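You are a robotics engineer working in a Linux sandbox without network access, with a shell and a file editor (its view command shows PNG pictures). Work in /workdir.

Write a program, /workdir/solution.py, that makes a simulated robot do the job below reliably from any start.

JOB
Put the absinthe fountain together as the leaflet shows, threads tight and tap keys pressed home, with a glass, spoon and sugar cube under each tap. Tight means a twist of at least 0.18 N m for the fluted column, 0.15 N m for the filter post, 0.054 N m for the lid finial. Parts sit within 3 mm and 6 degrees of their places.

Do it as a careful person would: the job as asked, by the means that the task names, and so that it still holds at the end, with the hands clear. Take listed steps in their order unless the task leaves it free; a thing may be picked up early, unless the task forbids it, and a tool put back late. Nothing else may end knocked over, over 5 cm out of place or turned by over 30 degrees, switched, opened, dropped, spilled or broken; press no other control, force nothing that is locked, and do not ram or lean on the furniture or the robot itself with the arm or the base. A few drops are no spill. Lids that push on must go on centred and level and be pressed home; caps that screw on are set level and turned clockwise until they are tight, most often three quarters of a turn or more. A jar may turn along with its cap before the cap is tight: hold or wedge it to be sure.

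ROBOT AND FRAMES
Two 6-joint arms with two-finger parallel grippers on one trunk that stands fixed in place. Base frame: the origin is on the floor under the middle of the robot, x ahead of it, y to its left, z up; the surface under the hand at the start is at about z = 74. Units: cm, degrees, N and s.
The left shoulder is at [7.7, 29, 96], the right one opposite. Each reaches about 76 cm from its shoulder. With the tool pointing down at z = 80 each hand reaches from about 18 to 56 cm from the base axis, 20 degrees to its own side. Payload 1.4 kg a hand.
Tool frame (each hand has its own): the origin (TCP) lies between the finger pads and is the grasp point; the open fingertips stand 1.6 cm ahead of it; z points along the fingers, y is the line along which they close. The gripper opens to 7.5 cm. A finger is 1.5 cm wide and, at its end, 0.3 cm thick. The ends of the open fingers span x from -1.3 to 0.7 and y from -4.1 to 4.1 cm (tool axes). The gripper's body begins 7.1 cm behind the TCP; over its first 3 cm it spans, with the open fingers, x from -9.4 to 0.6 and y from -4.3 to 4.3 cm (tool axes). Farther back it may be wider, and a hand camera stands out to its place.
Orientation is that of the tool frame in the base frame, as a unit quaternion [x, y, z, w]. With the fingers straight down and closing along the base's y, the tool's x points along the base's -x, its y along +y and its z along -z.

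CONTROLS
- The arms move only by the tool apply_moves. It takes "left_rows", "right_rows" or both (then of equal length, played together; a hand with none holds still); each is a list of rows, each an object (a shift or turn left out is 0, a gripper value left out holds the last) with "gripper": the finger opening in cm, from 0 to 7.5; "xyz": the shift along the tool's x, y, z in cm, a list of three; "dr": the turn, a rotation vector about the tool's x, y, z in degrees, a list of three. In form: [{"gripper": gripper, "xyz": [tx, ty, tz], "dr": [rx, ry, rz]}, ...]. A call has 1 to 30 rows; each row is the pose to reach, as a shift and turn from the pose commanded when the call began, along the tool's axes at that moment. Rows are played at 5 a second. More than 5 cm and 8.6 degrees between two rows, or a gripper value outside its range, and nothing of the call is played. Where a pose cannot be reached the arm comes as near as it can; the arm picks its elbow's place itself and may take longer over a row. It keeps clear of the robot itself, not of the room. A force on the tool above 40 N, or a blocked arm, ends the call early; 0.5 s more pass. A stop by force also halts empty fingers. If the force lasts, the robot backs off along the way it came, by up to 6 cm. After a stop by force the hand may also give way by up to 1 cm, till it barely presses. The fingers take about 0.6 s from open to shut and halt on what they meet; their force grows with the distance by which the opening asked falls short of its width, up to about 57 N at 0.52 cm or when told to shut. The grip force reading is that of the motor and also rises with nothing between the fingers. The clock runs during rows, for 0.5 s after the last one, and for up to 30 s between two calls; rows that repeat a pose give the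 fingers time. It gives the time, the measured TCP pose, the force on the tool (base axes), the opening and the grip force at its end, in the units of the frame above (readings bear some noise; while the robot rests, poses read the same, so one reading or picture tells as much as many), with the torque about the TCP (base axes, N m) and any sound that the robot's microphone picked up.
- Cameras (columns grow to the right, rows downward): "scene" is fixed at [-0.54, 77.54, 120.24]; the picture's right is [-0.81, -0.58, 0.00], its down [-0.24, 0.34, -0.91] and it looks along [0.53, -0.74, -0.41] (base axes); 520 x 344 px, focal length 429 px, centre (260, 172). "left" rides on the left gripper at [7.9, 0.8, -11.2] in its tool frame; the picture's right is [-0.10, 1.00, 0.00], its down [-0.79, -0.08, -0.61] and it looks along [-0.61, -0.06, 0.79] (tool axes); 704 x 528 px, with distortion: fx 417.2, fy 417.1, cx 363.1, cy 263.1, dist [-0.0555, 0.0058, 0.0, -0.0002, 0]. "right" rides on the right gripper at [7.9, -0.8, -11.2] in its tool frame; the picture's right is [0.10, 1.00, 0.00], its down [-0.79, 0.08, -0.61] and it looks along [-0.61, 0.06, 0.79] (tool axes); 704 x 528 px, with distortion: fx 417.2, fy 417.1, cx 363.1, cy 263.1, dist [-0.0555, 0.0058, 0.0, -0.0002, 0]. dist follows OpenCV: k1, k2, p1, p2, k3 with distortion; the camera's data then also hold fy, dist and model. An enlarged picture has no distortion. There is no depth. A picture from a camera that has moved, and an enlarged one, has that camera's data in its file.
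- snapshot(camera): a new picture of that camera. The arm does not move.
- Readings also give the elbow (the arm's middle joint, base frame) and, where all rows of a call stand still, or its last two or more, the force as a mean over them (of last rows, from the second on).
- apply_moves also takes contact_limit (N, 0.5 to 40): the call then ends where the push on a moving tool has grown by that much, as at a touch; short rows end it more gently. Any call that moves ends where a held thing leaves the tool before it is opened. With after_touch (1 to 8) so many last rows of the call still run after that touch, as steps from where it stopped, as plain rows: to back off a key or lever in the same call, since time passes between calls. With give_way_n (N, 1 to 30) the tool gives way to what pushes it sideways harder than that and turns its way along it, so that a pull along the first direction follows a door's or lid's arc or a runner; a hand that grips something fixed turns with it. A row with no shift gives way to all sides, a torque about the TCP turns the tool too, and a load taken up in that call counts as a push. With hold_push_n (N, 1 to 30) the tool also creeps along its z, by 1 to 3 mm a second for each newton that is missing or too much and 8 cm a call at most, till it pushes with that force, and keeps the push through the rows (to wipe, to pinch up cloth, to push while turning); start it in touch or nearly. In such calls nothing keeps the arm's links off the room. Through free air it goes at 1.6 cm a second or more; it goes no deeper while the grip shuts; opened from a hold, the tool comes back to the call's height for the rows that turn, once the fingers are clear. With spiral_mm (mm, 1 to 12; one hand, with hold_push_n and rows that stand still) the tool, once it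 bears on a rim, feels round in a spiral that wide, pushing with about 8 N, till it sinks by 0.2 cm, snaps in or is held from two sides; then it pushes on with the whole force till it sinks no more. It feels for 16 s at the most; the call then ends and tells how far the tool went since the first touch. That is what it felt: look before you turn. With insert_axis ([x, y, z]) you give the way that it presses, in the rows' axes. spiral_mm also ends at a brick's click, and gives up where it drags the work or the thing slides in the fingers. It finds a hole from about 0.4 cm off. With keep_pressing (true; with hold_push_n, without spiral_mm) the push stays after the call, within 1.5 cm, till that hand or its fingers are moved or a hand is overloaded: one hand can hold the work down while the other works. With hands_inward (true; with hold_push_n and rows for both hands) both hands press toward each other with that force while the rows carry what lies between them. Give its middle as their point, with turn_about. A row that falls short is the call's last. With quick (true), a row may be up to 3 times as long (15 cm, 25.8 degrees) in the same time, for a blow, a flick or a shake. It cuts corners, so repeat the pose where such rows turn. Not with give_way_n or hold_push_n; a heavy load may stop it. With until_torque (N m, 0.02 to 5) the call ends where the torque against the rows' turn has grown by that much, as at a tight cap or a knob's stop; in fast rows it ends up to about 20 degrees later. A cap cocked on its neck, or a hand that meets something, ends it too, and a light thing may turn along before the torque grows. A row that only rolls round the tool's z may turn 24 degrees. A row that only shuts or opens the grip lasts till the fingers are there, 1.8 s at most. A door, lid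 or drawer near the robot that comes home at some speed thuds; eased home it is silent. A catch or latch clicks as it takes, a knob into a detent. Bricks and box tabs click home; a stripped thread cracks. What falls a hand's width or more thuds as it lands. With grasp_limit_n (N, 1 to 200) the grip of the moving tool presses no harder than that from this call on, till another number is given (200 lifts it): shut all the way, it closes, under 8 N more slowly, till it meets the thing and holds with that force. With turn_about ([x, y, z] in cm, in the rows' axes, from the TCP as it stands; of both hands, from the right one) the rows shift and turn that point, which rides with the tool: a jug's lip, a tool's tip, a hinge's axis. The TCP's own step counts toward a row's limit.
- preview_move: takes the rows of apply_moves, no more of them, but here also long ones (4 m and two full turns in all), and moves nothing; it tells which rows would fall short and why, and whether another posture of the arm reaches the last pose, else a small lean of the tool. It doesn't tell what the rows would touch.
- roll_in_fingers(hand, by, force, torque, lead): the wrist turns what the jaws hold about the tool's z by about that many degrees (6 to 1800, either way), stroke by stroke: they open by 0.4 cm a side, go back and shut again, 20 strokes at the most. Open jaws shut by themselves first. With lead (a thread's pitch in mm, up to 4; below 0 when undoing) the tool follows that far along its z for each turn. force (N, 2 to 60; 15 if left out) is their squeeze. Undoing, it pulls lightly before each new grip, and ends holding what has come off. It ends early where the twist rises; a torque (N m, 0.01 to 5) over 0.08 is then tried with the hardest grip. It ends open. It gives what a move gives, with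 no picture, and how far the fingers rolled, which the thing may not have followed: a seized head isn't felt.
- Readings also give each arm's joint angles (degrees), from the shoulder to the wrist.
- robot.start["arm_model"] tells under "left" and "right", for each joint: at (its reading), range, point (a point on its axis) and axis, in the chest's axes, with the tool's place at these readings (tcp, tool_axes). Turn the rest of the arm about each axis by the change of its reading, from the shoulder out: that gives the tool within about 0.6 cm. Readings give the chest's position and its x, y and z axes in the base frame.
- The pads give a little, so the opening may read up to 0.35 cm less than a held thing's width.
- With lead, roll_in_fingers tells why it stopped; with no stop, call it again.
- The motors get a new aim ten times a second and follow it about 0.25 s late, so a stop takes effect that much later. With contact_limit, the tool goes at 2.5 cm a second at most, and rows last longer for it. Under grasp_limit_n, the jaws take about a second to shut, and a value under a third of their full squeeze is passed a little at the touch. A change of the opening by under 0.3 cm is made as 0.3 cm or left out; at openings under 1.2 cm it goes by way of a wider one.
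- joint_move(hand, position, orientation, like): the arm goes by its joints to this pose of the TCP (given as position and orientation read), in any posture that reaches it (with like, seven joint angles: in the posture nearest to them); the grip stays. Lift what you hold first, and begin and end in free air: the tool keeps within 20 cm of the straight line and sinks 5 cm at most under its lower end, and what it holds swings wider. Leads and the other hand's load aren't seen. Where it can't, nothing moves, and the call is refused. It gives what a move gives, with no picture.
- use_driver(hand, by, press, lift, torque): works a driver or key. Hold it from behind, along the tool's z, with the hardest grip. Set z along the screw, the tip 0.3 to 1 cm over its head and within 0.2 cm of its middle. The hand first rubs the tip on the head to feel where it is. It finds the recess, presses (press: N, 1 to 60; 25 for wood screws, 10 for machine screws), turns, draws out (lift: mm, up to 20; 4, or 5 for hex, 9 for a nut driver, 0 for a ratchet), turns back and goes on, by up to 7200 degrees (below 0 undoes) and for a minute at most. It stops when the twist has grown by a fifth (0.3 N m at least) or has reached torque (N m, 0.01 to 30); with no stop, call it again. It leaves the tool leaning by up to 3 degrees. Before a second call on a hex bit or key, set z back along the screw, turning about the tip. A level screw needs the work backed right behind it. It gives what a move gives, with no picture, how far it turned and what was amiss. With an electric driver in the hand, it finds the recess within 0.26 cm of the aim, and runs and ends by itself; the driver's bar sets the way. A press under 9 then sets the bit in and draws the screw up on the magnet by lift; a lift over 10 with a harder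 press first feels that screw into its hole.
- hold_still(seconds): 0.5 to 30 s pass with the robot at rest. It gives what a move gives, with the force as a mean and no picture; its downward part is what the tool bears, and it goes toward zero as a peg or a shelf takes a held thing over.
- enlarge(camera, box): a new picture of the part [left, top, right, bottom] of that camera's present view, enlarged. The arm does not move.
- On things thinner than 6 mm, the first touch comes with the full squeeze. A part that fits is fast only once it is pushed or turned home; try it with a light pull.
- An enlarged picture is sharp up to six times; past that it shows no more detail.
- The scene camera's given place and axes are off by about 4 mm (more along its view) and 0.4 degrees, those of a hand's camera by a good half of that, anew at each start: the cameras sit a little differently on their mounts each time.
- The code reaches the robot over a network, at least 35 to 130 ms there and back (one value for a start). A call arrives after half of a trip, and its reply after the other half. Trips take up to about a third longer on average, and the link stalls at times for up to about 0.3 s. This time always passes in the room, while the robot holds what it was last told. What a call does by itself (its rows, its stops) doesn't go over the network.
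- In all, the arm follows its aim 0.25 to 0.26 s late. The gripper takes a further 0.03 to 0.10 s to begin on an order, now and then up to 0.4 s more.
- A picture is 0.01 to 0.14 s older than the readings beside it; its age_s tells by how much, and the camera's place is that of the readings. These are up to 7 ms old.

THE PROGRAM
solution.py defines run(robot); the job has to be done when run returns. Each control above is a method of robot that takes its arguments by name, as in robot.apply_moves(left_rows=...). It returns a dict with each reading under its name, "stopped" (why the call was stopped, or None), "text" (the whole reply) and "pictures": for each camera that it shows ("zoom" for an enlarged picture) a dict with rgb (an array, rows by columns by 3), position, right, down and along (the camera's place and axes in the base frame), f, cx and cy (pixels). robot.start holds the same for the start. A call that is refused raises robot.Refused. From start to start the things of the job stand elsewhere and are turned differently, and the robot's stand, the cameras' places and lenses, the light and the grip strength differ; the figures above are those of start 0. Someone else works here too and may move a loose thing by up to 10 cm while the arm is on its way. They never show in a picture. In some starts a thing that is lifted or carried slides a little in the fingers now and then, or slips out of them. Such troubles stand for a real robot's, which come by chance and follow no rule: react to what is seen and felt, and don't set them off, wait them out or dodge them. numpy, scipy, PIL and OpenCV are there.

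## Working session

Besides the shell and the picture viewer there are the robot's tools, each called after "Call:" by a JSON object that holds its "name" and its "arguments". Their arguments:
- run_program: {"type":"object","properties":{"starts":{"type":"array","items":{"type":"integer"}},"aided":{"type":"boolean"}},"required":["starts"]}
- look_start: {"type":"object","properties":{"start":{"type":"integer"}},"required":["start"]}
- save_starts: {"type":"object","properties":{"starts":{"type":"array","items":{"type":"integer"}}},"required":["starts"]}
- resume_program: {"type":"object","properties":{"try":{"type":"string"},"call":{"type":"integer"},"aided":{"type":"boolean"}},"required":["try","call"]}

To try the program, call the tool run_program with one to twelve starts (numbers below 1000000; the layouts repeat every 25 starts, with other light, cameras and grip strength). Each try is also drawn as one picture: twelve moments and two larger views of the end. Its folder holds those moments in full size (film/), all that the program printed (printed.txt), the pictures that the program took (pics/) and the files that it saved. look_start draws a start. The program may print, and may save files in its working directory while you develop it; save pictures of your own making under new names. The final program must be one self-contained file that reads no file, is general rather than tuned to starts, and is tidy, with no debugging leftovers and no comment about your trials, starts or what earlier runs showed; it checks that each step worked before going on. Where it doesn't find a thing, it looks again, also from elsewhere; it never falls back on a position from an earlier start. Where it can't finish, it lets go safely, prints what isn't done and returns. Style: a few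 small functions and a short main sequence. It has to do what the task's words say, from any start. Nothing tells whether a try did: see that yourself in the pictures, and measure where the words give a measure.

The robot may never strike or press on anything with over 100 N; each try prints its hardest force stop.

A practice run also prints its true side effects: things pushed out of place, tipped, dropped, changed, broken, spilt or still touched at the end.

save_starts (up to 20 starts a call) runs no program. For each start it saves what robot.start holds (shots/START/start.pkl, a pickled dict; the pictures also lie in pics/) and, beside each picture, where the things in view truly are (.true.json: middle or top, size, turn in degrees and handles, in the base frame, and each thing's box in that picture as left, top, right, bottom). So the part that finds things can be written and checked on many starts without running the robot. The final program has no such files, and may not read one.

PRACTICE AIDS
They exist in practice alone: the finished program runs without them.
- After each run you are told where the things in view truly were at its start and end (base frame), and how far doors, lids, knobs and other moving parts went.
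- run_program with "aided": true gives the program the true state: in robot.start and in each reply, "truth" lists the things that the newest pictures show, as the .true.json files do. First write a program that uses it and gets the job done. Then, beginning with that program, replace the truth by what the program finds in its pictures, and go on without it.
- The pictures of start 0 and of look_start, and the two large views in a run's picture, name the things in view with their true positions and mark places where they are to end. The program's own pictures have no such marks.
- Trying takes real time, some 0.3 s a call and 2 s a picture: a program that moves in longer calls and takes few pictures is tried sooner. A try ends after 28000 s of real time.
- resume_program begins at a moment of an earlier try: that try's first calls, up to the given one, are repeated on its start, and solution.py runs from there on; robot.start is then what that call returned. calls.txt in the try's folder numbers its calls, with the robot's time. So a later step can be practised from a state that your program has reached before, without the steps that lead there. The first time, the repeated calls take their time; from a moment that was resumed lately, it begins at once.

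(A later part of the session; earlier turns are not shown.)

View /workdir/tmp/a.png

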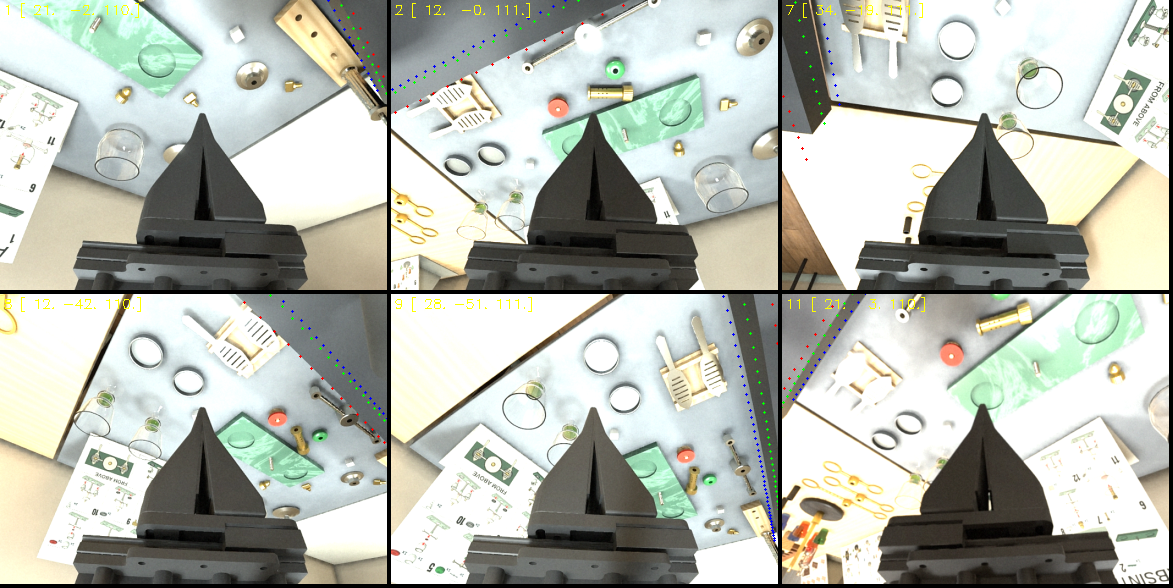

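```bash
cd /workdir; cat tmp/det.txt | tail -60; wc -l src/*.py tools/*.py
```

```text
2 18s  leafl 0.44 rack 0.66 spoon 0.65/0.1 spoon 0.62/0.1 rest 0.42 gaske 0.68/0.1 stand 0.44 knop 0.61/0.2 cross 0.47/0.2 post 0.42 bowl 0.62/0.2 sauce 0.59/0.1 sauce 0.59/0.2 sugar 0.52/0.1 sugar 0.53/0.1 glass 0.50/0.2 glass 0.48/0.2 finia 0.46 key 0.37 key 0.33 foot 0.54/0.2 lid 0.46/0.2 colum 0.53/0.3
3 18s  leafl 0.51 rack 0.62 spoon 0.63/0.2 spoon 0.62/0.2 rest 0.33 gaske 0.62/0.1 stand 0.45 knop 0.53/0.2 cross 0.40/0.1 post 0.43 bowl 0.67/0.3 sauce 0.58/0.0 sauce 0.48/0.1 sugar 0.52/0.2 sugar 0.41/0.1 glass 0.43/0.2 glass 0.38/0.1 finia 0.44 key 0.35 key 0.33 foot 0.46/0.2 lid 0.52/0.3 colum 0.55/0.3
5 18s  leafl 0.54 rack 0.70 spoon 0.66/0.1 spoon 0.65/0.0 rest 0.36 gaske 0.69/0.0 stand 0.52 knop 0.58/0.2 cross 0.48/0.1 post 0.46 bowl 0.68/0.1 sauce 0.58/0.0 sauce 0.55/0.2 sugar 0.51/0.0 sugar 0.51/0.1 glass 0.47/0.1 glass 0.46/0.1 finia 0.42 key 0.43 key 0.33 foot 0.55/0.0 lid 0.51/0.1 colum 0.53/0.1
7 18s  leafl 0.47 rack 0.66 spoon 0.69/0.2 spoon 0.66/0.3 rest 0.38 gaske 0.66/0.1 stand 0.47 knop 0.58/0.1 cross 0.45/0.2 post 0.33 bowl 0.66/0.1 sauce 0.55/0.1 sauce 0.49/0.2 sugar 0.52/0.1 sugar 0.42/0.1 glass 0.49/0.2 glass 0.49/0.2 finia 0.42 key 0.44 key 0.34 foot 0.51/0.1 lid 0.51/0.0 colum 0.54/0.1
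10 17s  leafl 0.48 rack 0.65 spoon 0.62/0.3 spoon 0.60/0.3 rest 0.39 gaske 0.71/0.2 stand 0.47 knop 0.63/0.2 cross 0.44/0.3 post 0.31 bowl 0.69/0.2 sauce 0.56/0.2 sauce 0.52/0.2 sugar 0.58/0.3 sugar 0.42/0.2 glass 0.39/0.2 glass 0.39/0.1 finia 0.39 key 0.30 key 0.32 foot 0.59/0.2 lid 0.60/0.2 colum 0.57/0.3
11 17s  leafl 0.56 rack 0.64 spoon 0.65/0.3 spoon 0.62/0.4 rest 0.37 gaske 0.72/0.1 stand 0.39 knop 0.64/0.2 cross 0.49/0.3 post 0.44 bowl 0.70/0.2 sauce 0.61/0.2 sauce 0.56/0.3 sugar 0.49/0.1 sugar 0.50/0.3 glass 0.52/0.3 glass 0.48/0.4 finia 0.52 key 0.44 key 0.39 foot 0.61/0.1 lid 0.59/0.2 colum 0.54/0.2
12 17s  leafl 0.44 rack 0.71 spoon 0.68/0.3 spoon 0.63/0.3 rest 0.39 gaske 0.69/0.3 stand 0.49 knop 0.59/0.2 cross 0.47/0.3 post 0.51 bowl 0.64/0.1 sauce 0.66/0.2 sauce 0.64/0.2 sugar 0.57/0.3 sugar 0.56/0.0 glass 0.49/0.2 glass 0.47/0.2 finia 0.48 key 0.37 key 0.36 foot 0.60/0.2 lid 0.59/0.2 colum 0.54/0.2
14 19s  leafl 0.55 rack 0.65 spoon 0.72/0.1 spoon 0.57/0.1 rest 0.30 gaske 0.64/0.1 stand 0.48 knop 0.61/0.1 cross 0.47/0.1 post 0.53 bowl 0.71/0.2 sauce 0.63/0.1 sauce 0.56/0.1 sugar 0.55/0.1 sugar 0.56/0.1 glass 0.48/0.2 glass 0.47/0.3 finia 0.48 key 0.50 key 0.49 foot 0.59/0.1 lid 0.56/0.2 colum 0.49/0.2
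16 20s  leafl 0.42 rack 0.71 spoon 0.65/0.2 spoon 0.63/0.2 rest 0.36 gaske 0.57/0.2 stand 0.52 knop 0.62/0.2 cross 0.45/0.2 post 0.51 bowl 0.64/0.2 sauce 0.59/0.0 sauce 0.58/0.2 sugar 0.56/0.0 sugar 0.46/0.1 glass 0.46/0.2 glass 0.43/0.1 finia 0.51 key 0.34 key 0.36 foot 0.53/0.1 lid 0.51/0.1 colum 0.57/0.2
18 20s  leafl 0.41 rack 0.64 spoon 0.64/0.2 spoon 0.62/0.1 rest 0.36 gaske 0.60/0.1 stand 0.48 knop 0.59/0.2 cross 0.45/0.2 post 0.39 bowl 0.57/0.1 sauce 0.59/0.2 sauce 0.58/0.1 sugar 0.47/0.1 sugar 0.46/0.1 glass 0.47/0.0 glass 0.43/0.2 finia 0.35 key 0.37 key 0.33 foot 0.57/0.0 lid 0.55/0.0 colum 0.54/0.1
19 21s  leafl 0.52 rack 0.62 spoon 0.69/0.1 spoon 0.68/0.1 rest 0.37 gaske 0.65/0.1 stand 0.45 knop 0.59/0.1 cross 0.50/0.1 post 0.43 bowl 0.64/0.0 sauce 0.63/0.1 sauce 0.59/0.1 sugar 0.52/0.0 sugar 0.49/0.1 glass 0.50/0.1 glass 0.46/0.3 finia 0.37 key 0.37 key 0.38 foot 0.55/0.1 lid 0.55/0.1 colum 0.55/0.1
1 21s  leafl 0.44 rack 0.65 spoon 0.67/0.4 spoon 0.62/0.4 rest 0.40 gaske 0.68/0.1 stand 0.48 knop 0.61/0.2 cross 0.49/0.3 post 0.46 bowl 0.67/0.2 sauce 0.63/0.4 sauce 0.56/0.3 sugar 0.51/0.2 sugar 0.45/0.5 glass 0.49/0.2 glass 0.47/0.2 key 0.41 finia 0.43 key 0.37 foot 0.57/0.2 lid 0.56/0.3 colum 0.57/0.4
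4 21s  leafl 0.59 rack 0.56 spoon 0.69/0.1 spoon 0.67/0.0 rest 0.39 gaske 0.68/0.0 stand 0.50 knop 0.60/0.0 cross 0.48/0.1 post 0.42 bowl 0.69/0.1 sauce 0.59/0.0 sauce 0.58/0.0 sugar 0.51/0.1 sugar 0.48/0.0 glass 0.53/0.1 glass 0.48/0.1 key 0.51 finia 0.36 key 0.35 foot 0.56/0.0 lid 0.56/0.0 colum 0.49/0.1
6 21s  leafl 0.46 rack 0.67 spoon 0.62/0.1 spoon 0.62/0.2 rest 0.35 gaske 0.61/0.1 stand 0.44 knop 0.63/0.1 cross 0.28/0.1 post 0.40 bowl 0.73/0.1 sauce 0.56/0.1 sauce 0.52/0.1 sugar 0.44/0.1 sugar 0.50/0.2 glass 0.48/0.2 glass 0.38/0.2 key 0.40 finia 0.43 key 0.34 foot 0.56/0.1 lid 0.51/0.1 colum 0.58/0.0
8 22s  leafl 0.43 rack 0.59 spoon 0.62/0.3 spoon 0.60/0.3 rest 0.37 gaske 0.71/0.1 stand 0.41 knop 0.62/0.3 cross 0.50/0.2 post 0.56 bowl 0.68/0.2 sauce 0.67/0.3 sauce 0.60/0.2 sugar 0.59/0.4 sugar 0.53/0.1 glass 0.51/0.2 glass 0.50/0.2 finia 0.48 key 0.40 key 0.40 foot 0.63/0.2 lid 0.56/0.2 colum 0.52/0.3
13 22s  leafl 0.49 rack 0.59 spoon 0.63/0.2 spoon 0.56/0.2 rest 0.35 gaske 0.67/0.1 stand 0.46 knop 0.58/0.2 cross 0.49/0.3 post 0.28 bowl 0.56/0.3 sauce 0.61/0.1 sauce 0.57/0.1 sugar 0.54/0.2 sugar 0.48/0.1 glass 0.47/0.1 glass 0.44/0.3 finia 0.51 key 0.55 key 0.36 foot 0.57/0.2 lid 0.58/0.3 colum 0.49/0.3
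34 22s  leafl 0.52 rack 0.61 spoon 0.64/0.2 spoon 0.62/0.2 rest 0.40 gaske 0.65/0.0 stand 0.38 knop 0.62/0.1 cross 0.48/0.1 post 0.47 bowl 0.67/0.2 sauce 0.58/0.4 sauce 0.49/0.1 sugar 0.52/0.1 sugar 0.53/0.1 glass 0.51/0.3 glass 0.46/0.3 finia 0.43 key 0.37 key 0.35 foot 0.56/0.1 lid 0.57/0.1 colum 0.51/0.1
42 22s  leafl 0.52 rack 0.65 spoon 0.67/0.1 spoon 0.63/0.2 rest 0.37 gaske 0.62/0.1 stand 0.49 knop 0.59/0.1 cross 0.41/0.2 post 0.41 bowl 0.68/0.1 sauce 0.55/0.1 sauce 0.47/0.1 sugar 0.44/0.0 sugar 0.49/0.1 glass 0.45/0.2 glass 0.45/0.0 finia 0.41 key 0.39 key 0.34 foot 0.53/0.1 lid 0.51/0.1 colum 0.45/0.1
   105 src/a_head.py
   209 src/b_shapes.py
   106 src/c_arm.py
   133 src/d_filter.py
   125 src/e_vision.py
   228 src/f_motion.py
   110 src/g_world.py
   270 src/h_find.py
   109 src/k_plan.py
    85 src/m_hands.py
    37 tools/align.py
    32 tools/ba.py
    58 tools/ba2.py
    40 tools/base0.py
     7 tools/build.py
     8 tools/cal.py
    43 tools/camfit.py
    92 tools/dev.py
    14 tools/geo0.py
    70 tools/kfit.py
    41 tools/kfit2.py
    25 tools/kin0.py
    28 tools/lib.py
    15 tools/mont.py
    14 tools/nav0.py
     9 tools/off.py
     8 tools/rec.py
    35 tools/rect.py
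     4 tools/trace.py
    12 tools/why.py
  2072 total
```

```bash
cd /workdir; cat src/a_head.py src/b_shapes.py src/c_arm.py
```

```text
"""Puts the absinthe fountain together.

Every part has a small solid model. The models' edges are fitted to the camera pictures, and one
Kalman filter holds the places of the parts together with the errors of the arms and cameras.
Lengths are in cm, angles in degrees, forces in N; poses are 4 x 4 matrices.
"""
import itertools

import cv2
import numpy as np
from scipy.spatial import ConvexHull, cKDTree
from scipy.spatial.transform import Rotation

cv2.setNumThreads(1)
RNG = np.random.default_rng(0)
TABLE = 74.0
UP = np.array([0.0, 0.0, 1.0])


class Failed(Exception):
    """A step did not work out."""


# ---------------------------------------------------------------- poses

def norm(v):
    return float(np.linalg.norm(v))


def unit(v):
    return v / np.maximum(np.linalg.norm(v, axis=-1, keepdims=True), 1e-9)


def pose(p=(0, 0, 0), turn=(0, 0, 0)):
    """The pose at p, turned by a rotation vector."""
    T = np.eye(4)
    T[:3, :3] = cv2.Rodrigues(np.radians(np.asarray(turn, float)))[0]
    T[:3, 3] = p
    return T


def spin(angle):
    return pose(turn=(0, 0, angle))


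def rise(height):
    return pose((0, 0, height))


def inv(T):
    out = np.eye(4)
    out[:3, :3] = T[:3, :3].T
    out[:3, 3] = -T[:3, :3].T @ T[:3, 3]
    return out


def apply(T, points):
    return np.asarray(points, float) @ T[:3, :3].T + T[:3, 3]


def moved(T, p):
    """T with its origin at p."""
    out = T.copy()
    out[:3, 3] = p
    return out


def turn_of(T):
    return Rotation.from_matrix(T[:3, :3]).as_rotvec(degrees=True)


def twist(x):
    """The pose for a small turn x[:3] and shift x[3:]."""
    return pose(x[3:], x[:3])


def untwist(T):
    return np.r_[turn_of(T), T[:3, 3]]


def adjoint(T):
    """Carries a twist from T's own axes to its parent's."""
    R, (x, y, z) = T[:3, :3], T[:3, 3]
    A = np.zeros((6, 6))
    A[:3, :3] = A[3:, 3:] = R
    A[3:, :3] = np.radians([[0, -z, y], [z, 0, -x], [-y, x, 0]]) @ R
    return A


def heading(v):
    return np.degrees(np.arctan2(v[1], v[0]))


def wrap(angle, period=360):
    return (angle + period / 2) % period - period / 2


def lean(T):
    """How far T's z is from upright."""
    return np.degrees(np.arccos(np.clip(T[2, 2], -1, 1)))


def aimed(p, yaw, pitch, roll=0):
    """The tool at p, heading along yaw and pointing pitch below the horizon."""
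    return pose(p, (0, 0, yaw)) @ pose(turn=(0, 90 + pitch, 0)) @ spin(roll)


# ---------------------------------------------------------------- solid models

def along(a, b, step):
    """Points spread over the line from a to b."""
    n = max(1, int(round(norm(np.subtract(b, a)) / step)))
    return np.asarray(a, float) + np.outer((np.arange(n) + 0.5) / n, np.subtract(b, a))


def circle(r, z=0.0, x=0.0, y=0.0, n=40):
    a = np.linspace(0, 2 * np.pi, n + 1)
    return np.c_[x + r * np.cos(a), y + r * np.sin(a), np.full(n + 1, z)]


class Lathe:
    """A turned solid. Its outline (r, z) runs from the bottom outward, up and back in."""

    def __init__(self, outline, at=None, step=0.2):
        self.at, self.step = np.eye(4) if at is None else at, step
        self.outline = rz = np.array(outline, float)
        run = np.diff(rz, axis=0)
        self.normals = unit(np.c_[run[:, 1], -run[:, 0]])
        faces = np.r_[self.normals[:1], self.normals, self.normals[-1:]]
        rings = []
        for (r, z), a, b in zip(rz, faces, faces[1:]):
            if r > 0.1:
                out = circle(1, n=int(np.clip(6.3 * r / step, 14, 80)))[:-1]
                rings.append(np.c_[out * r + z * UP, np.cross(UP, out), out * a[0] + a[1] * UP,
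                                   out * b[0] + b[1] * UP, np.full(len(out), a @ b < 0.8)])
        self.creases = np.concatenate(rings)
        sides = [(along(a, b, step), n, unit(b - a)) for a, b, n in zip(rz, rz[1:], self.normals) if abs(n[0]) > 0.3]
        self.sides = np.concatenate([np.c_[p, np.tile(np.r_[n, t], (len(p), 1))] for p, n, t in sides])

    def limbs(self, eye):
        """Where the round sides turn away from the eye: points, directions, normals."""
        r, z, nr, nz, tr, tz = self.sides.T
        c = (nr * r - nz * (eye[2] - z)) / (nr * (norm(eye[:2]) + 1e-6))
        out = []
        for sign in (1, -1):
            a = np.arctan2(eye[1], eye[0]) + sign * np.arccos(np.clip(c, -1, 1))
            x, y = np.cos(a), np.sin(a)
            out.append(np.c_[r * x, r * y, z, tr * x, tr * y, tz, nr * x, nr * y, nz][abs(c) < 1])
        return np.concatenate(out)

    def hides(self, points, eye):
        d = eye - points
        (r0, z0), (r1, z1) = self.outline[:-1].T, self.outline[1:].T
        px, py, pz, dx, dy, dz = np.c_[points, d].T[:, :, None]
        dz1 = np.where(abs(z1 - z0) < 1e-4, 1e-4, z1 - z0)
        u0, du = (pz - z0) / dz1, dz / dz1
        ra, rb = r0 + (r1 - r0) * u0, (r1 - r0) * du
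        a, b, c = dx * dx + dy * dy - rb * rb, px * dx + py * dy - ra * rb, px * px + py * py - ra * ra
        root = b * b - a * c
        t = (-b + np.sqrt(abs(root)) * np.array([1, -1])[:, None, None]) / (a + 1e-12)
        return ((root > 0) & (t > 0) & (t < 1) & (abs(u0 + t * du - 0.5) <= 0.5)).any((0, 2))

    def surface(self, step):
        rz = np.concatenate([along(a, b, step) for a, b in zip(self.outline, self.outline[1:])] + [self.outline])
        return np.concatenate([circle(r, z, n=int(6.3 * r / step) + 4) for r, z in rz])


class Hull:
    """A convex solid round some corners. Without `sharp`, only its outline shows."""

    def __init__(self, corners, step=0.2, sharp=True):
        self.at, self.hull = np.eye(4), ConvexHull(np.array(corners, float))
        self.planes = np.unique(self.hull.equations.round(6), axis=0)
        creases = []
        for i, face in enumerate(self.hull.simplices):
            for k, j in enumerate(self.hull.neighbors[i]):
                n, m = self.hull.equations[[i, j], :3]
                if j > i and n @ m < 0.9999:
                    a, b = self.hull.points[np.delete(face, k)]
                    p = along(a, b, step)
                    creases.append(np.c_[p, np.tile(np.r_[unit(b - a), n, m, sharp and n @ m < 0.6], (len(p), 1))])
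        self.creases = np.concatenate(creases)

    def limbs(self, eye):
        return np.zeros((0, 9))

    def gap(self, points):
        """About how far the points lie outside."""
        return (points @ self.planes[:, :3].T + self.planes[:, 3]).max(-1)

    def hides(self, points, eye):
        here, there = (x @ self.planes[:, :3].T + self.planes[:, 3] for x in (points, eye))
        t = here / (here - there + 1e-12)
        enter, leave = np.where(here > there, t, 0).max(1), np.where(here < there, t, 1).min(1)
        return (np.maximum(enter, 0) < np.minimum(leave, 1))

    def surface(self, step):
        out = []
        for a, b, c in self.hull.points[self.hull.simplices]:
            n = int(max(norm(a - b), norm(a - c), norm(b - c)) / step) + 1
            u, v = np.mgrid[:n + 1, :n + 1].reshape(2, -1) / n
            out.append((a + np.outer(u, b - a) + np.outer(v, c - a))[u + v < 1.001])
        return np.concatenate(out)


class Mark:
    """A line drawn on a face that looks along normal."""

    def __init__(self, line, normal=UP, step=0.2):
        self.at, line = np.eye(4), np.array(line, float)
        runs = [(along(a, b, step), unit(b - a)) for a, b in zip(line, line[1:])]
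        self.creases = np.concatenate([np.c_[p, np.tile(np.r_[t, normal, normal, 1], (len(p), 1))] for p, t in runs])

    def limbs(self, eye):
        return np.zeros((0, 9))

    def hides(self, points, eye):
        return np.zeros(len(points), bool)

    def surface(self, step):
        return self.creases[:, :3]


def box(x, y, z, step=0.2, sharp=True):
    return Hull(list(itertools.product(x, y, z)), step, sharp)


def thinned(points, step):
    return points[np.unique((points / step).round(), axis=0, return_index=True)[1]]


class Shape:
    """Several solids that make up one thing. Pieces in `bulk` take up room but show no edges."""

    def __init__(self, *pieces, bulk=(), clear=False, step=0.5):
        self.pieces, self.solids, self.clear = pieces, pieces + tuple(bulk), clear
        self.round = len(self.solids) == 1 and isinstance(self.solids[0], Lathe)
        self.cloud = thinned(np.concatenate([apply(s.at, s.surface(step)) for s in self.solids]), step * 0.8)
        self.middle = (self.cloud.min(0) + self.cloud.max(0)) / 2
        self.radius = np.linalg.norm(self.cloud - self.middle, axis=1).max()

    def hides(self, points, eye):
        """Which points it hides from the eye (both in its own axes)."""
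        hidden = np.zeros(len(points), bool)
        rays = unit(points - eye)
        near = np.linalg.norm(np.cross(self.middle - eye, rays), axis=1) < self.radius + 0.3
        if near.any() and not self.clear:
            for s in self.solids:
                hidden[near] |= s.hides(apply(inv(s.at), points[near]), apply(inv(s.at), eye))
        return hidden

    def edges(self, eye):
        """The edge points that the eye sees, and the edges' directions there."""
        out = []
        for s in self.pieces:
            local, c = apply(inv(s.at), eye), s.creases
            a, b = (((local - c[:, :3]) * c[:, k:k + 3]).sum(1) > 0 for k in (6, 9))
            keep = (a != b) | ((c[:, 12] > 0) & (a | self.clear))
            e = np.r_[np.c_[c[:, :6], unit(c[:, 6:9] + c[:, 9:12])][keep], s.limbs(local)]
            out.append(np.c_[apply(s.at, e[:, :3]), e[:, 3:6] @ s.at[:3, :3].T, e[:, 6:] @ s.at[:3, :3].T])
        e = np.concatenate(out)
        e = e[~self.hides(e[:, :3] + 0.04 * e[:, 6:], eye)]
        return e[:, :3], e[:, 3:6]


def spoon_shape():
    half = [(-4.6, 0), (-3.15, 1.12), (-0.4, 1.65), (0.4, 1.65), (3.15, 1.12), (4.2, 0.45), (9.5, 0.67), (10.15, 0.2)]
    rim = [(x, y, 0.2) for x, y in half] + [(x, -y, 0.2) for x, y in half[::-1]]
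    slots = [Mark([(s * x + d, -w, 0.2), (s * x + d, w, 0.2)], step=0.4)
             for x, w in ((0.5, 1.0), (1.5, 0.9), (2.4, 0.6)) for s in (1, -1) for d in (0.1, -0.1)]
    blade = Hull([(x, s * y, z) for x, y in half[:6] for s in (1, -1) for z in (0, 0.15)])
    return Shape(Mark(rim), *slots, bulk=[blade, box((4.2, 10), (-0.45, 0.45), (0, 0.15))])


def crosspiece_shape():
    tap = [(0, 0.1), (0.25, 0.1), (0.3, 1.0), (0.87, 1.3), (0.87, 3), (0.43, 3), (0.43, 1.6), (0, 1.6)]
    hub = [(0.46, 0), (1.7, 0), (1.7, 2.88), (1.58, 3), (0.46, 3), (0.46, 0)]
    arms = [Lathe([(0.35, 1.8), (0.35, 9.1)], pose((0, 0, 2.2), (0, 90 * s, 0)), 0.35) for s in (1, -1)]
    return Shape(Lathe(hub), Lathe(tap, pose((10, 0, 0))), Lathe(tap, pose((-10, 0, 0))), *arms)


SHAPES = {
    "plinth": Shape(box((-15, 15), (-5.5, 5.5), (0, 1.6), 0.5), Mark(circle(3, 1.6, 10), step=0.5),
                    Mark(circle(3, 1.6, -10), step=0.5), Lathe([(0.39, 1.6), (0.39, 4.9), (0.3, 5), (0, 5)]), step=0.8),
    "foot": Shape(Lathe([(0.46, 0), (2.9, 0), (2.9, 0.3), (2, 0.5), (1.3, 1.1), (1.3, 2.2), (0.46, 2.2), (0.46, 0)])),
    "column": Shape(Lathe([(0, 0), (1.4, 0), (1.4, 0.4), (1.15, 0.65), (1.15, 10), (1.4, 10), (1.4, 10.6), (0.38, 10.6),
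                           (0.39, 17.45), (0.28, 17.6), (0, 17.6)], step=0.25)),
    "knop": Shape(Lathe([(0.46, 0), (1.2, 0), (1.5, 0.17), (1.6, 0.45), (1.6, 1.1), (1.5, 1.38), (1.15, 1.56), (0.46, 1.6),
                         (0.46, 0)])),
    "crosspiece": crosspiece_shape(),
    "gasket": Shape(Lathe([(0.46, 0), (1.8, 0), (1.8, 0.5), (0.46, 0.5), (0.46, 0)])),
    "stand": Shape(Lathe([(0, 0), (1.5, 0), (1.5, 0.5), (0.8, 0.5), (0.8, 1.4), (0.35, 1.4), (0.35, 2.2), (0, 2.2)])),
    "bowl": Shape(Lathe([(2.4, 0), (3.5, 0.45), (4.25, 1.3), (4.95, 4), (4.9, 4.8), (4.5, 8.2), (4.5, 9), (4.2, 9), (4.2, 8.9)],
                        step=0.35), clear=True),
    "post": Shape(Lathe([(0.42, 1), (0.42, 0), (1.2, 0), (1.2, 0.3), (0.85, 0.3), (0.85, 5.9), (1.3, 6), (1.3, 7.35),
                         (1.15, 7.5), (0, 7.5)])),
    "lid": Shape(Lathe([(0, 0), (4.05, 0), (4.05, 0.6), (4.65, 0.6), (4.65, 0.75), (3.2, 1.55), (0.9, 2.2), (0.9, 3.4),
                        (0.3, 3.4), (0.3, 4.3), (0.2, 4.4), (0, 4.4)], step=0.25)),
    "finial": Shape(Lathe([(0.32, 1), (0.32, 0), (1.15, 0), (1.15, 1.2), (0.6, 1.4), (0.82, 1.7), (0.88, 2), (0.75, 2.35),
                           (0.45, 2.72), (0, 3)], step=0.12)),
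    "key": Shape(Lathe([(0, 0), (0.25, 0), (0.39, 0.25), (0.39, 1.3), (0.7, 1.3), (0.7, 1.6), (0, 1.6)], step=0.12),
                 box((-1.1, 1.1), (-0.38, 0.38), (1.6, 3), 0.12), step=0.4),
    "saucer": Shape(Lathe([(0, 0), (2.9, 0), (2.9, 1.4), (2.65, 1.4), (2.65, 0.3), (0, 0.3)], step=0.3)),
    "glass": Shape(Lathe([(2.4, 0.1), (0.7, 0.5), (0.55, 1), (0.55, 2), (1.3, 2.7), (1.6, 3.5), (1.4, 4.6), (1.5, 5.1), (2.35, 6.3),
                          (2.65, 7.8), (3.05, 10.5), (2.9, 10.5), (2.9, 10.4)], step=0.3), clear=True),
    "spoon": spoon_shape(),
    "sugar": Shape(box((-0.8, 0.8), (-0.8, 0.8), (0, 1.5), 0.12)),
    "rack": Shape(box((-9.5, 9.5), (-2.5, 2.5), (0, 1.8), 0.4), Mark(circle(0.46, 1.8, 3.5, n=14)),
                  Mark(circle(0.46, 1.8, 7.5, n=14)),
                  bulk=[Lathe([(0.35, 1.8), (0.35, 2.8), (0, 2.8)], pose((x, 0, 0))) for x in (-2.2, -7.3)], step=0.7),
    "rest": Shape(box((-4.75, 4.75), (-4.75, 4.75), (0, 0.6), 0.4),
                  *[box((x - 0.38, x + 0.38), (-4.75, 4.75), (0.6, 1.5), 0.4) for x in (-3.15, 3.15)], step=0.7),
    "leaflet": Shape(Hull([(x, y, z) for x, z in ((0, 0), (14.85, 25.7), (15.3, 25.5), (15.3, 0)) for y in (-21, 21)], 1), step=1.2),
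}


# ---------------------------------------------------------------- the arms' geometry
# side is 1 for the left arm and -1 for the right; poses here are relative to the shoulder.

LIMITS = np.array([[-148, 173], [-88, 118], [2, 175], [-88, 88], [2, 178], [-118, 118]], float)
HOME_ANGLES = np.array([0, 0, 90, 90, 90, 0], float)
JOINT_POINTS = np.array([[0, 0, 0], [2, 0, 0], [2, 0, 26.4], [26.5, 0, 32.4], [26.5, 0, 25], [26.5, 0, 20]])
HOME_TOOL = pose((22.1, 0, 8.37), (0, 180, 0))
LINK_WEIGHTS = [(1, (2, 0, 13), 12), (2, (14, 0, 31), 10), (3, (27, 0, 27), 4.5), (4, (26.5, 0, 22), 4), (5, (26, 0, 16), 7)]


def joint_axes(side):
    return np.array([[0, 0, -side], [0, 1, 0], [0, 1, 0], [0, 1, 0], [side, 0, 0], [0, 0, side]], float)


def links(side, q):
    """How each link lies, as a motion from the home posture."""
    T, out = np.eye(4), []
    for point, axis, angle in zip(JOINT_POINTS, joint_axes(side), q - HOME_ANGLES):
        step = pose(turn=axis * angle)
        step[:3, 3] = point - step[:3, :3] @ point
        T = T @ step
        out.append(T)
    return np.array(out)


def forward(side, q):
    return links(side, q)[-1] @ HOME_TOOL


def joint_lines(side, frames):
    """A point on each joint's axis, and that axis."""
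    return (np.einsum("nij,nj->ni", frames[:, :3, :3], JOINT_POINTS) + frames[:, :3, 3],
            np.einsum("nij,nj->ni", frames[:, :3, :3], joint_axes(side)))


def levers(side, q, point=(0, 0, 0)):
    """How a point in tool axes moves per radian of each joint; also each joint's torque per force there."""
    frames = links(side, q)
    points, axes = joint_lines(side, frames)
    return np.cross(axes, apply(frames[-1] @ HOME_TOOL, point) - points)


def gravity_torques(side, q):
    frames, torques = links(side, q), np.zeros(6)
    points, axes = joint_lines(side, frames)
    for link, centre, weight in LINK_WEIGHTS:
        torques[:link + 1] -= weight * np.cross(axes, apply(frames[link], centre) - points)[:link + 1, 2] / 100
    return torques


def inverse(side, T):
    """The joint angles for a tool pose, or None beyond the arm's length."""
    x, z = T[:3, 0], T[:3, 2]
    wrist = T[:3, 3] - 4.4 * x - 16.63 * z
    h = np.arctan2(wrist[1], wrist[0])
    c, s = np.cos(h), np.sin(h)
    dip = (np.arctan2(c * z[0] + s * z[1], z[2]) + 1) % (2 * np.pi) - 1
    u, v = np.hypot(*wrist[:2]) - 2 - 7.4 * np.sin(dip), wrist[2] - 7.4 * np.cos(dip)
    upper, fore = 26.4, np.hypot(24.5, 6)
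    bend = (u * u + v * v - upper ** 2 - fore ** 2) / (2 * upper * fore)
    if abs(bend) > 0.99:
        return None
    bend = np.arccos(bend)
    q2 = np.arctan2(u, v) - np.arctan2(fore * np.sin(bend), upper + fore * np.cos(bend))
    q3 = bend + np.arctan2(6, 24.5)
    x0 = np.array([c * np.cos(dip), s * np.cos(dip), -np.sin(dip)])
    q5 = np.pi / 2 + side * np.arcsin(np.clip(c * z[1] - s * z[0], -1, 1))
    return np.degrees([-side * h, q2, q3, dip - q2 - q3, q5, side * np.arctan2(T[:3, 1] @ x0, x @ x0)])


def finger_hulls(sign):
    """One finger in tool axes, with its pad at y = 0."""
    tip = [(0.75, 0, 1.6), (0.75, 0.15, 1.6), (-0.3, 0, 1.6), (-0.3, 0.15, 1.6)]
    waist = [(0.75, 0, -1.3), (0.75, 0.62, -1.3), (-2.9, 0, -1.3), (-2.7, 0.5, -1.3)]
    knee = [(0.75, 0.05, -3.5), (0.75, 1.6, -3.5), (-4.9, 0.05, -3.5), (-4.7, 1.3, -3.5)]
    root = [(0.8, 0.2, -7), (0.8, 2.35, -7), (0.8, 2.35, -5.3), (-9.3, 0.2, -5.4), (-9.3, 2.35, -5.6), (-9.3, 2.35, -7),
            (-9.3, 0.2, -7)]
    return [Hull(np.array(a + b) * (1, sign, 1), 2) for a, b in ((tip, waist), (waist, knee), (knee, root))]


def rod(a, b, r):
    """A six-sided bar from a to b."""
    a, b = np.array(a, float), np.array(b, float)
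    u = unit(np.cross(b - a, (0.1, 1, 0.2)))
    ring = circle(r * 1.08, n=6)[:-1, :2] @ [u, unit(np.cross(b - a, u))]
    return Hull(np.r_[a + ring, b + ring], 5)


def balls(hull, step, radius):
    """Points over a hull's surface, each with the room that it needs."""
    points = thinned(hull.surface(step / 2), step)
    return np.c_[np.r_[points, hull.hull.points], np.full(len(points) + len(hull.hull.points), radius)]


FINGERS = {s: Shape(bulk=finger_hulls(s), step=2) for s in (1, -1)}
PALM = Shape(bulk=[box((-9.4, 1), (-4.3, 4.3), (-10.5, -6.2), 5), rod((-4.4, 0, -10), (-4.4, 0, -20), 2.9)], step=2)
STALK = Shape(bulk=[rod((-1.5, 0, -12), (8, 0, -12), 0.7),
                    Hull([(8.7 + x, y, -11.9 + z) for x, z in ((1.7, 0), (0, 1.7), (-1.7, 0), (0, -1.7)) for y in (-2, 2)], 5)],
              step=2)
LINKS = {1: Shape(bulk=[rod((2, 0, -8), (2, 0, 28), 4.5)], step=4), 2: Shape(bulk=[rod((0, 0, 29), (28, 0, 32.4), 4)], step=4),
         3: Shape(bulk=[rod((26.5, 0, 34), (26.5, 0, 25), 3.6), rod((29, 0, 25), (36.3, 0, 25), 3.2)], step=3)}
FINGER_BALLS = np.concatenate([balls(h, *x) for h, x in zip(FINGERS[1].solids, ((0.45, 0), (0.7, 0.1), (1.4, 0.4)))])
PALM_BALLS = np.concatenate([balls(h, 1.6, 0.5) for h in PALM.solids + STALK.solids])
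LINK_BALLS = {k: np.concatenate([balls(h, 3, 1.5) for h in LINKS[k].solids]) for k in (2, 3)}
```

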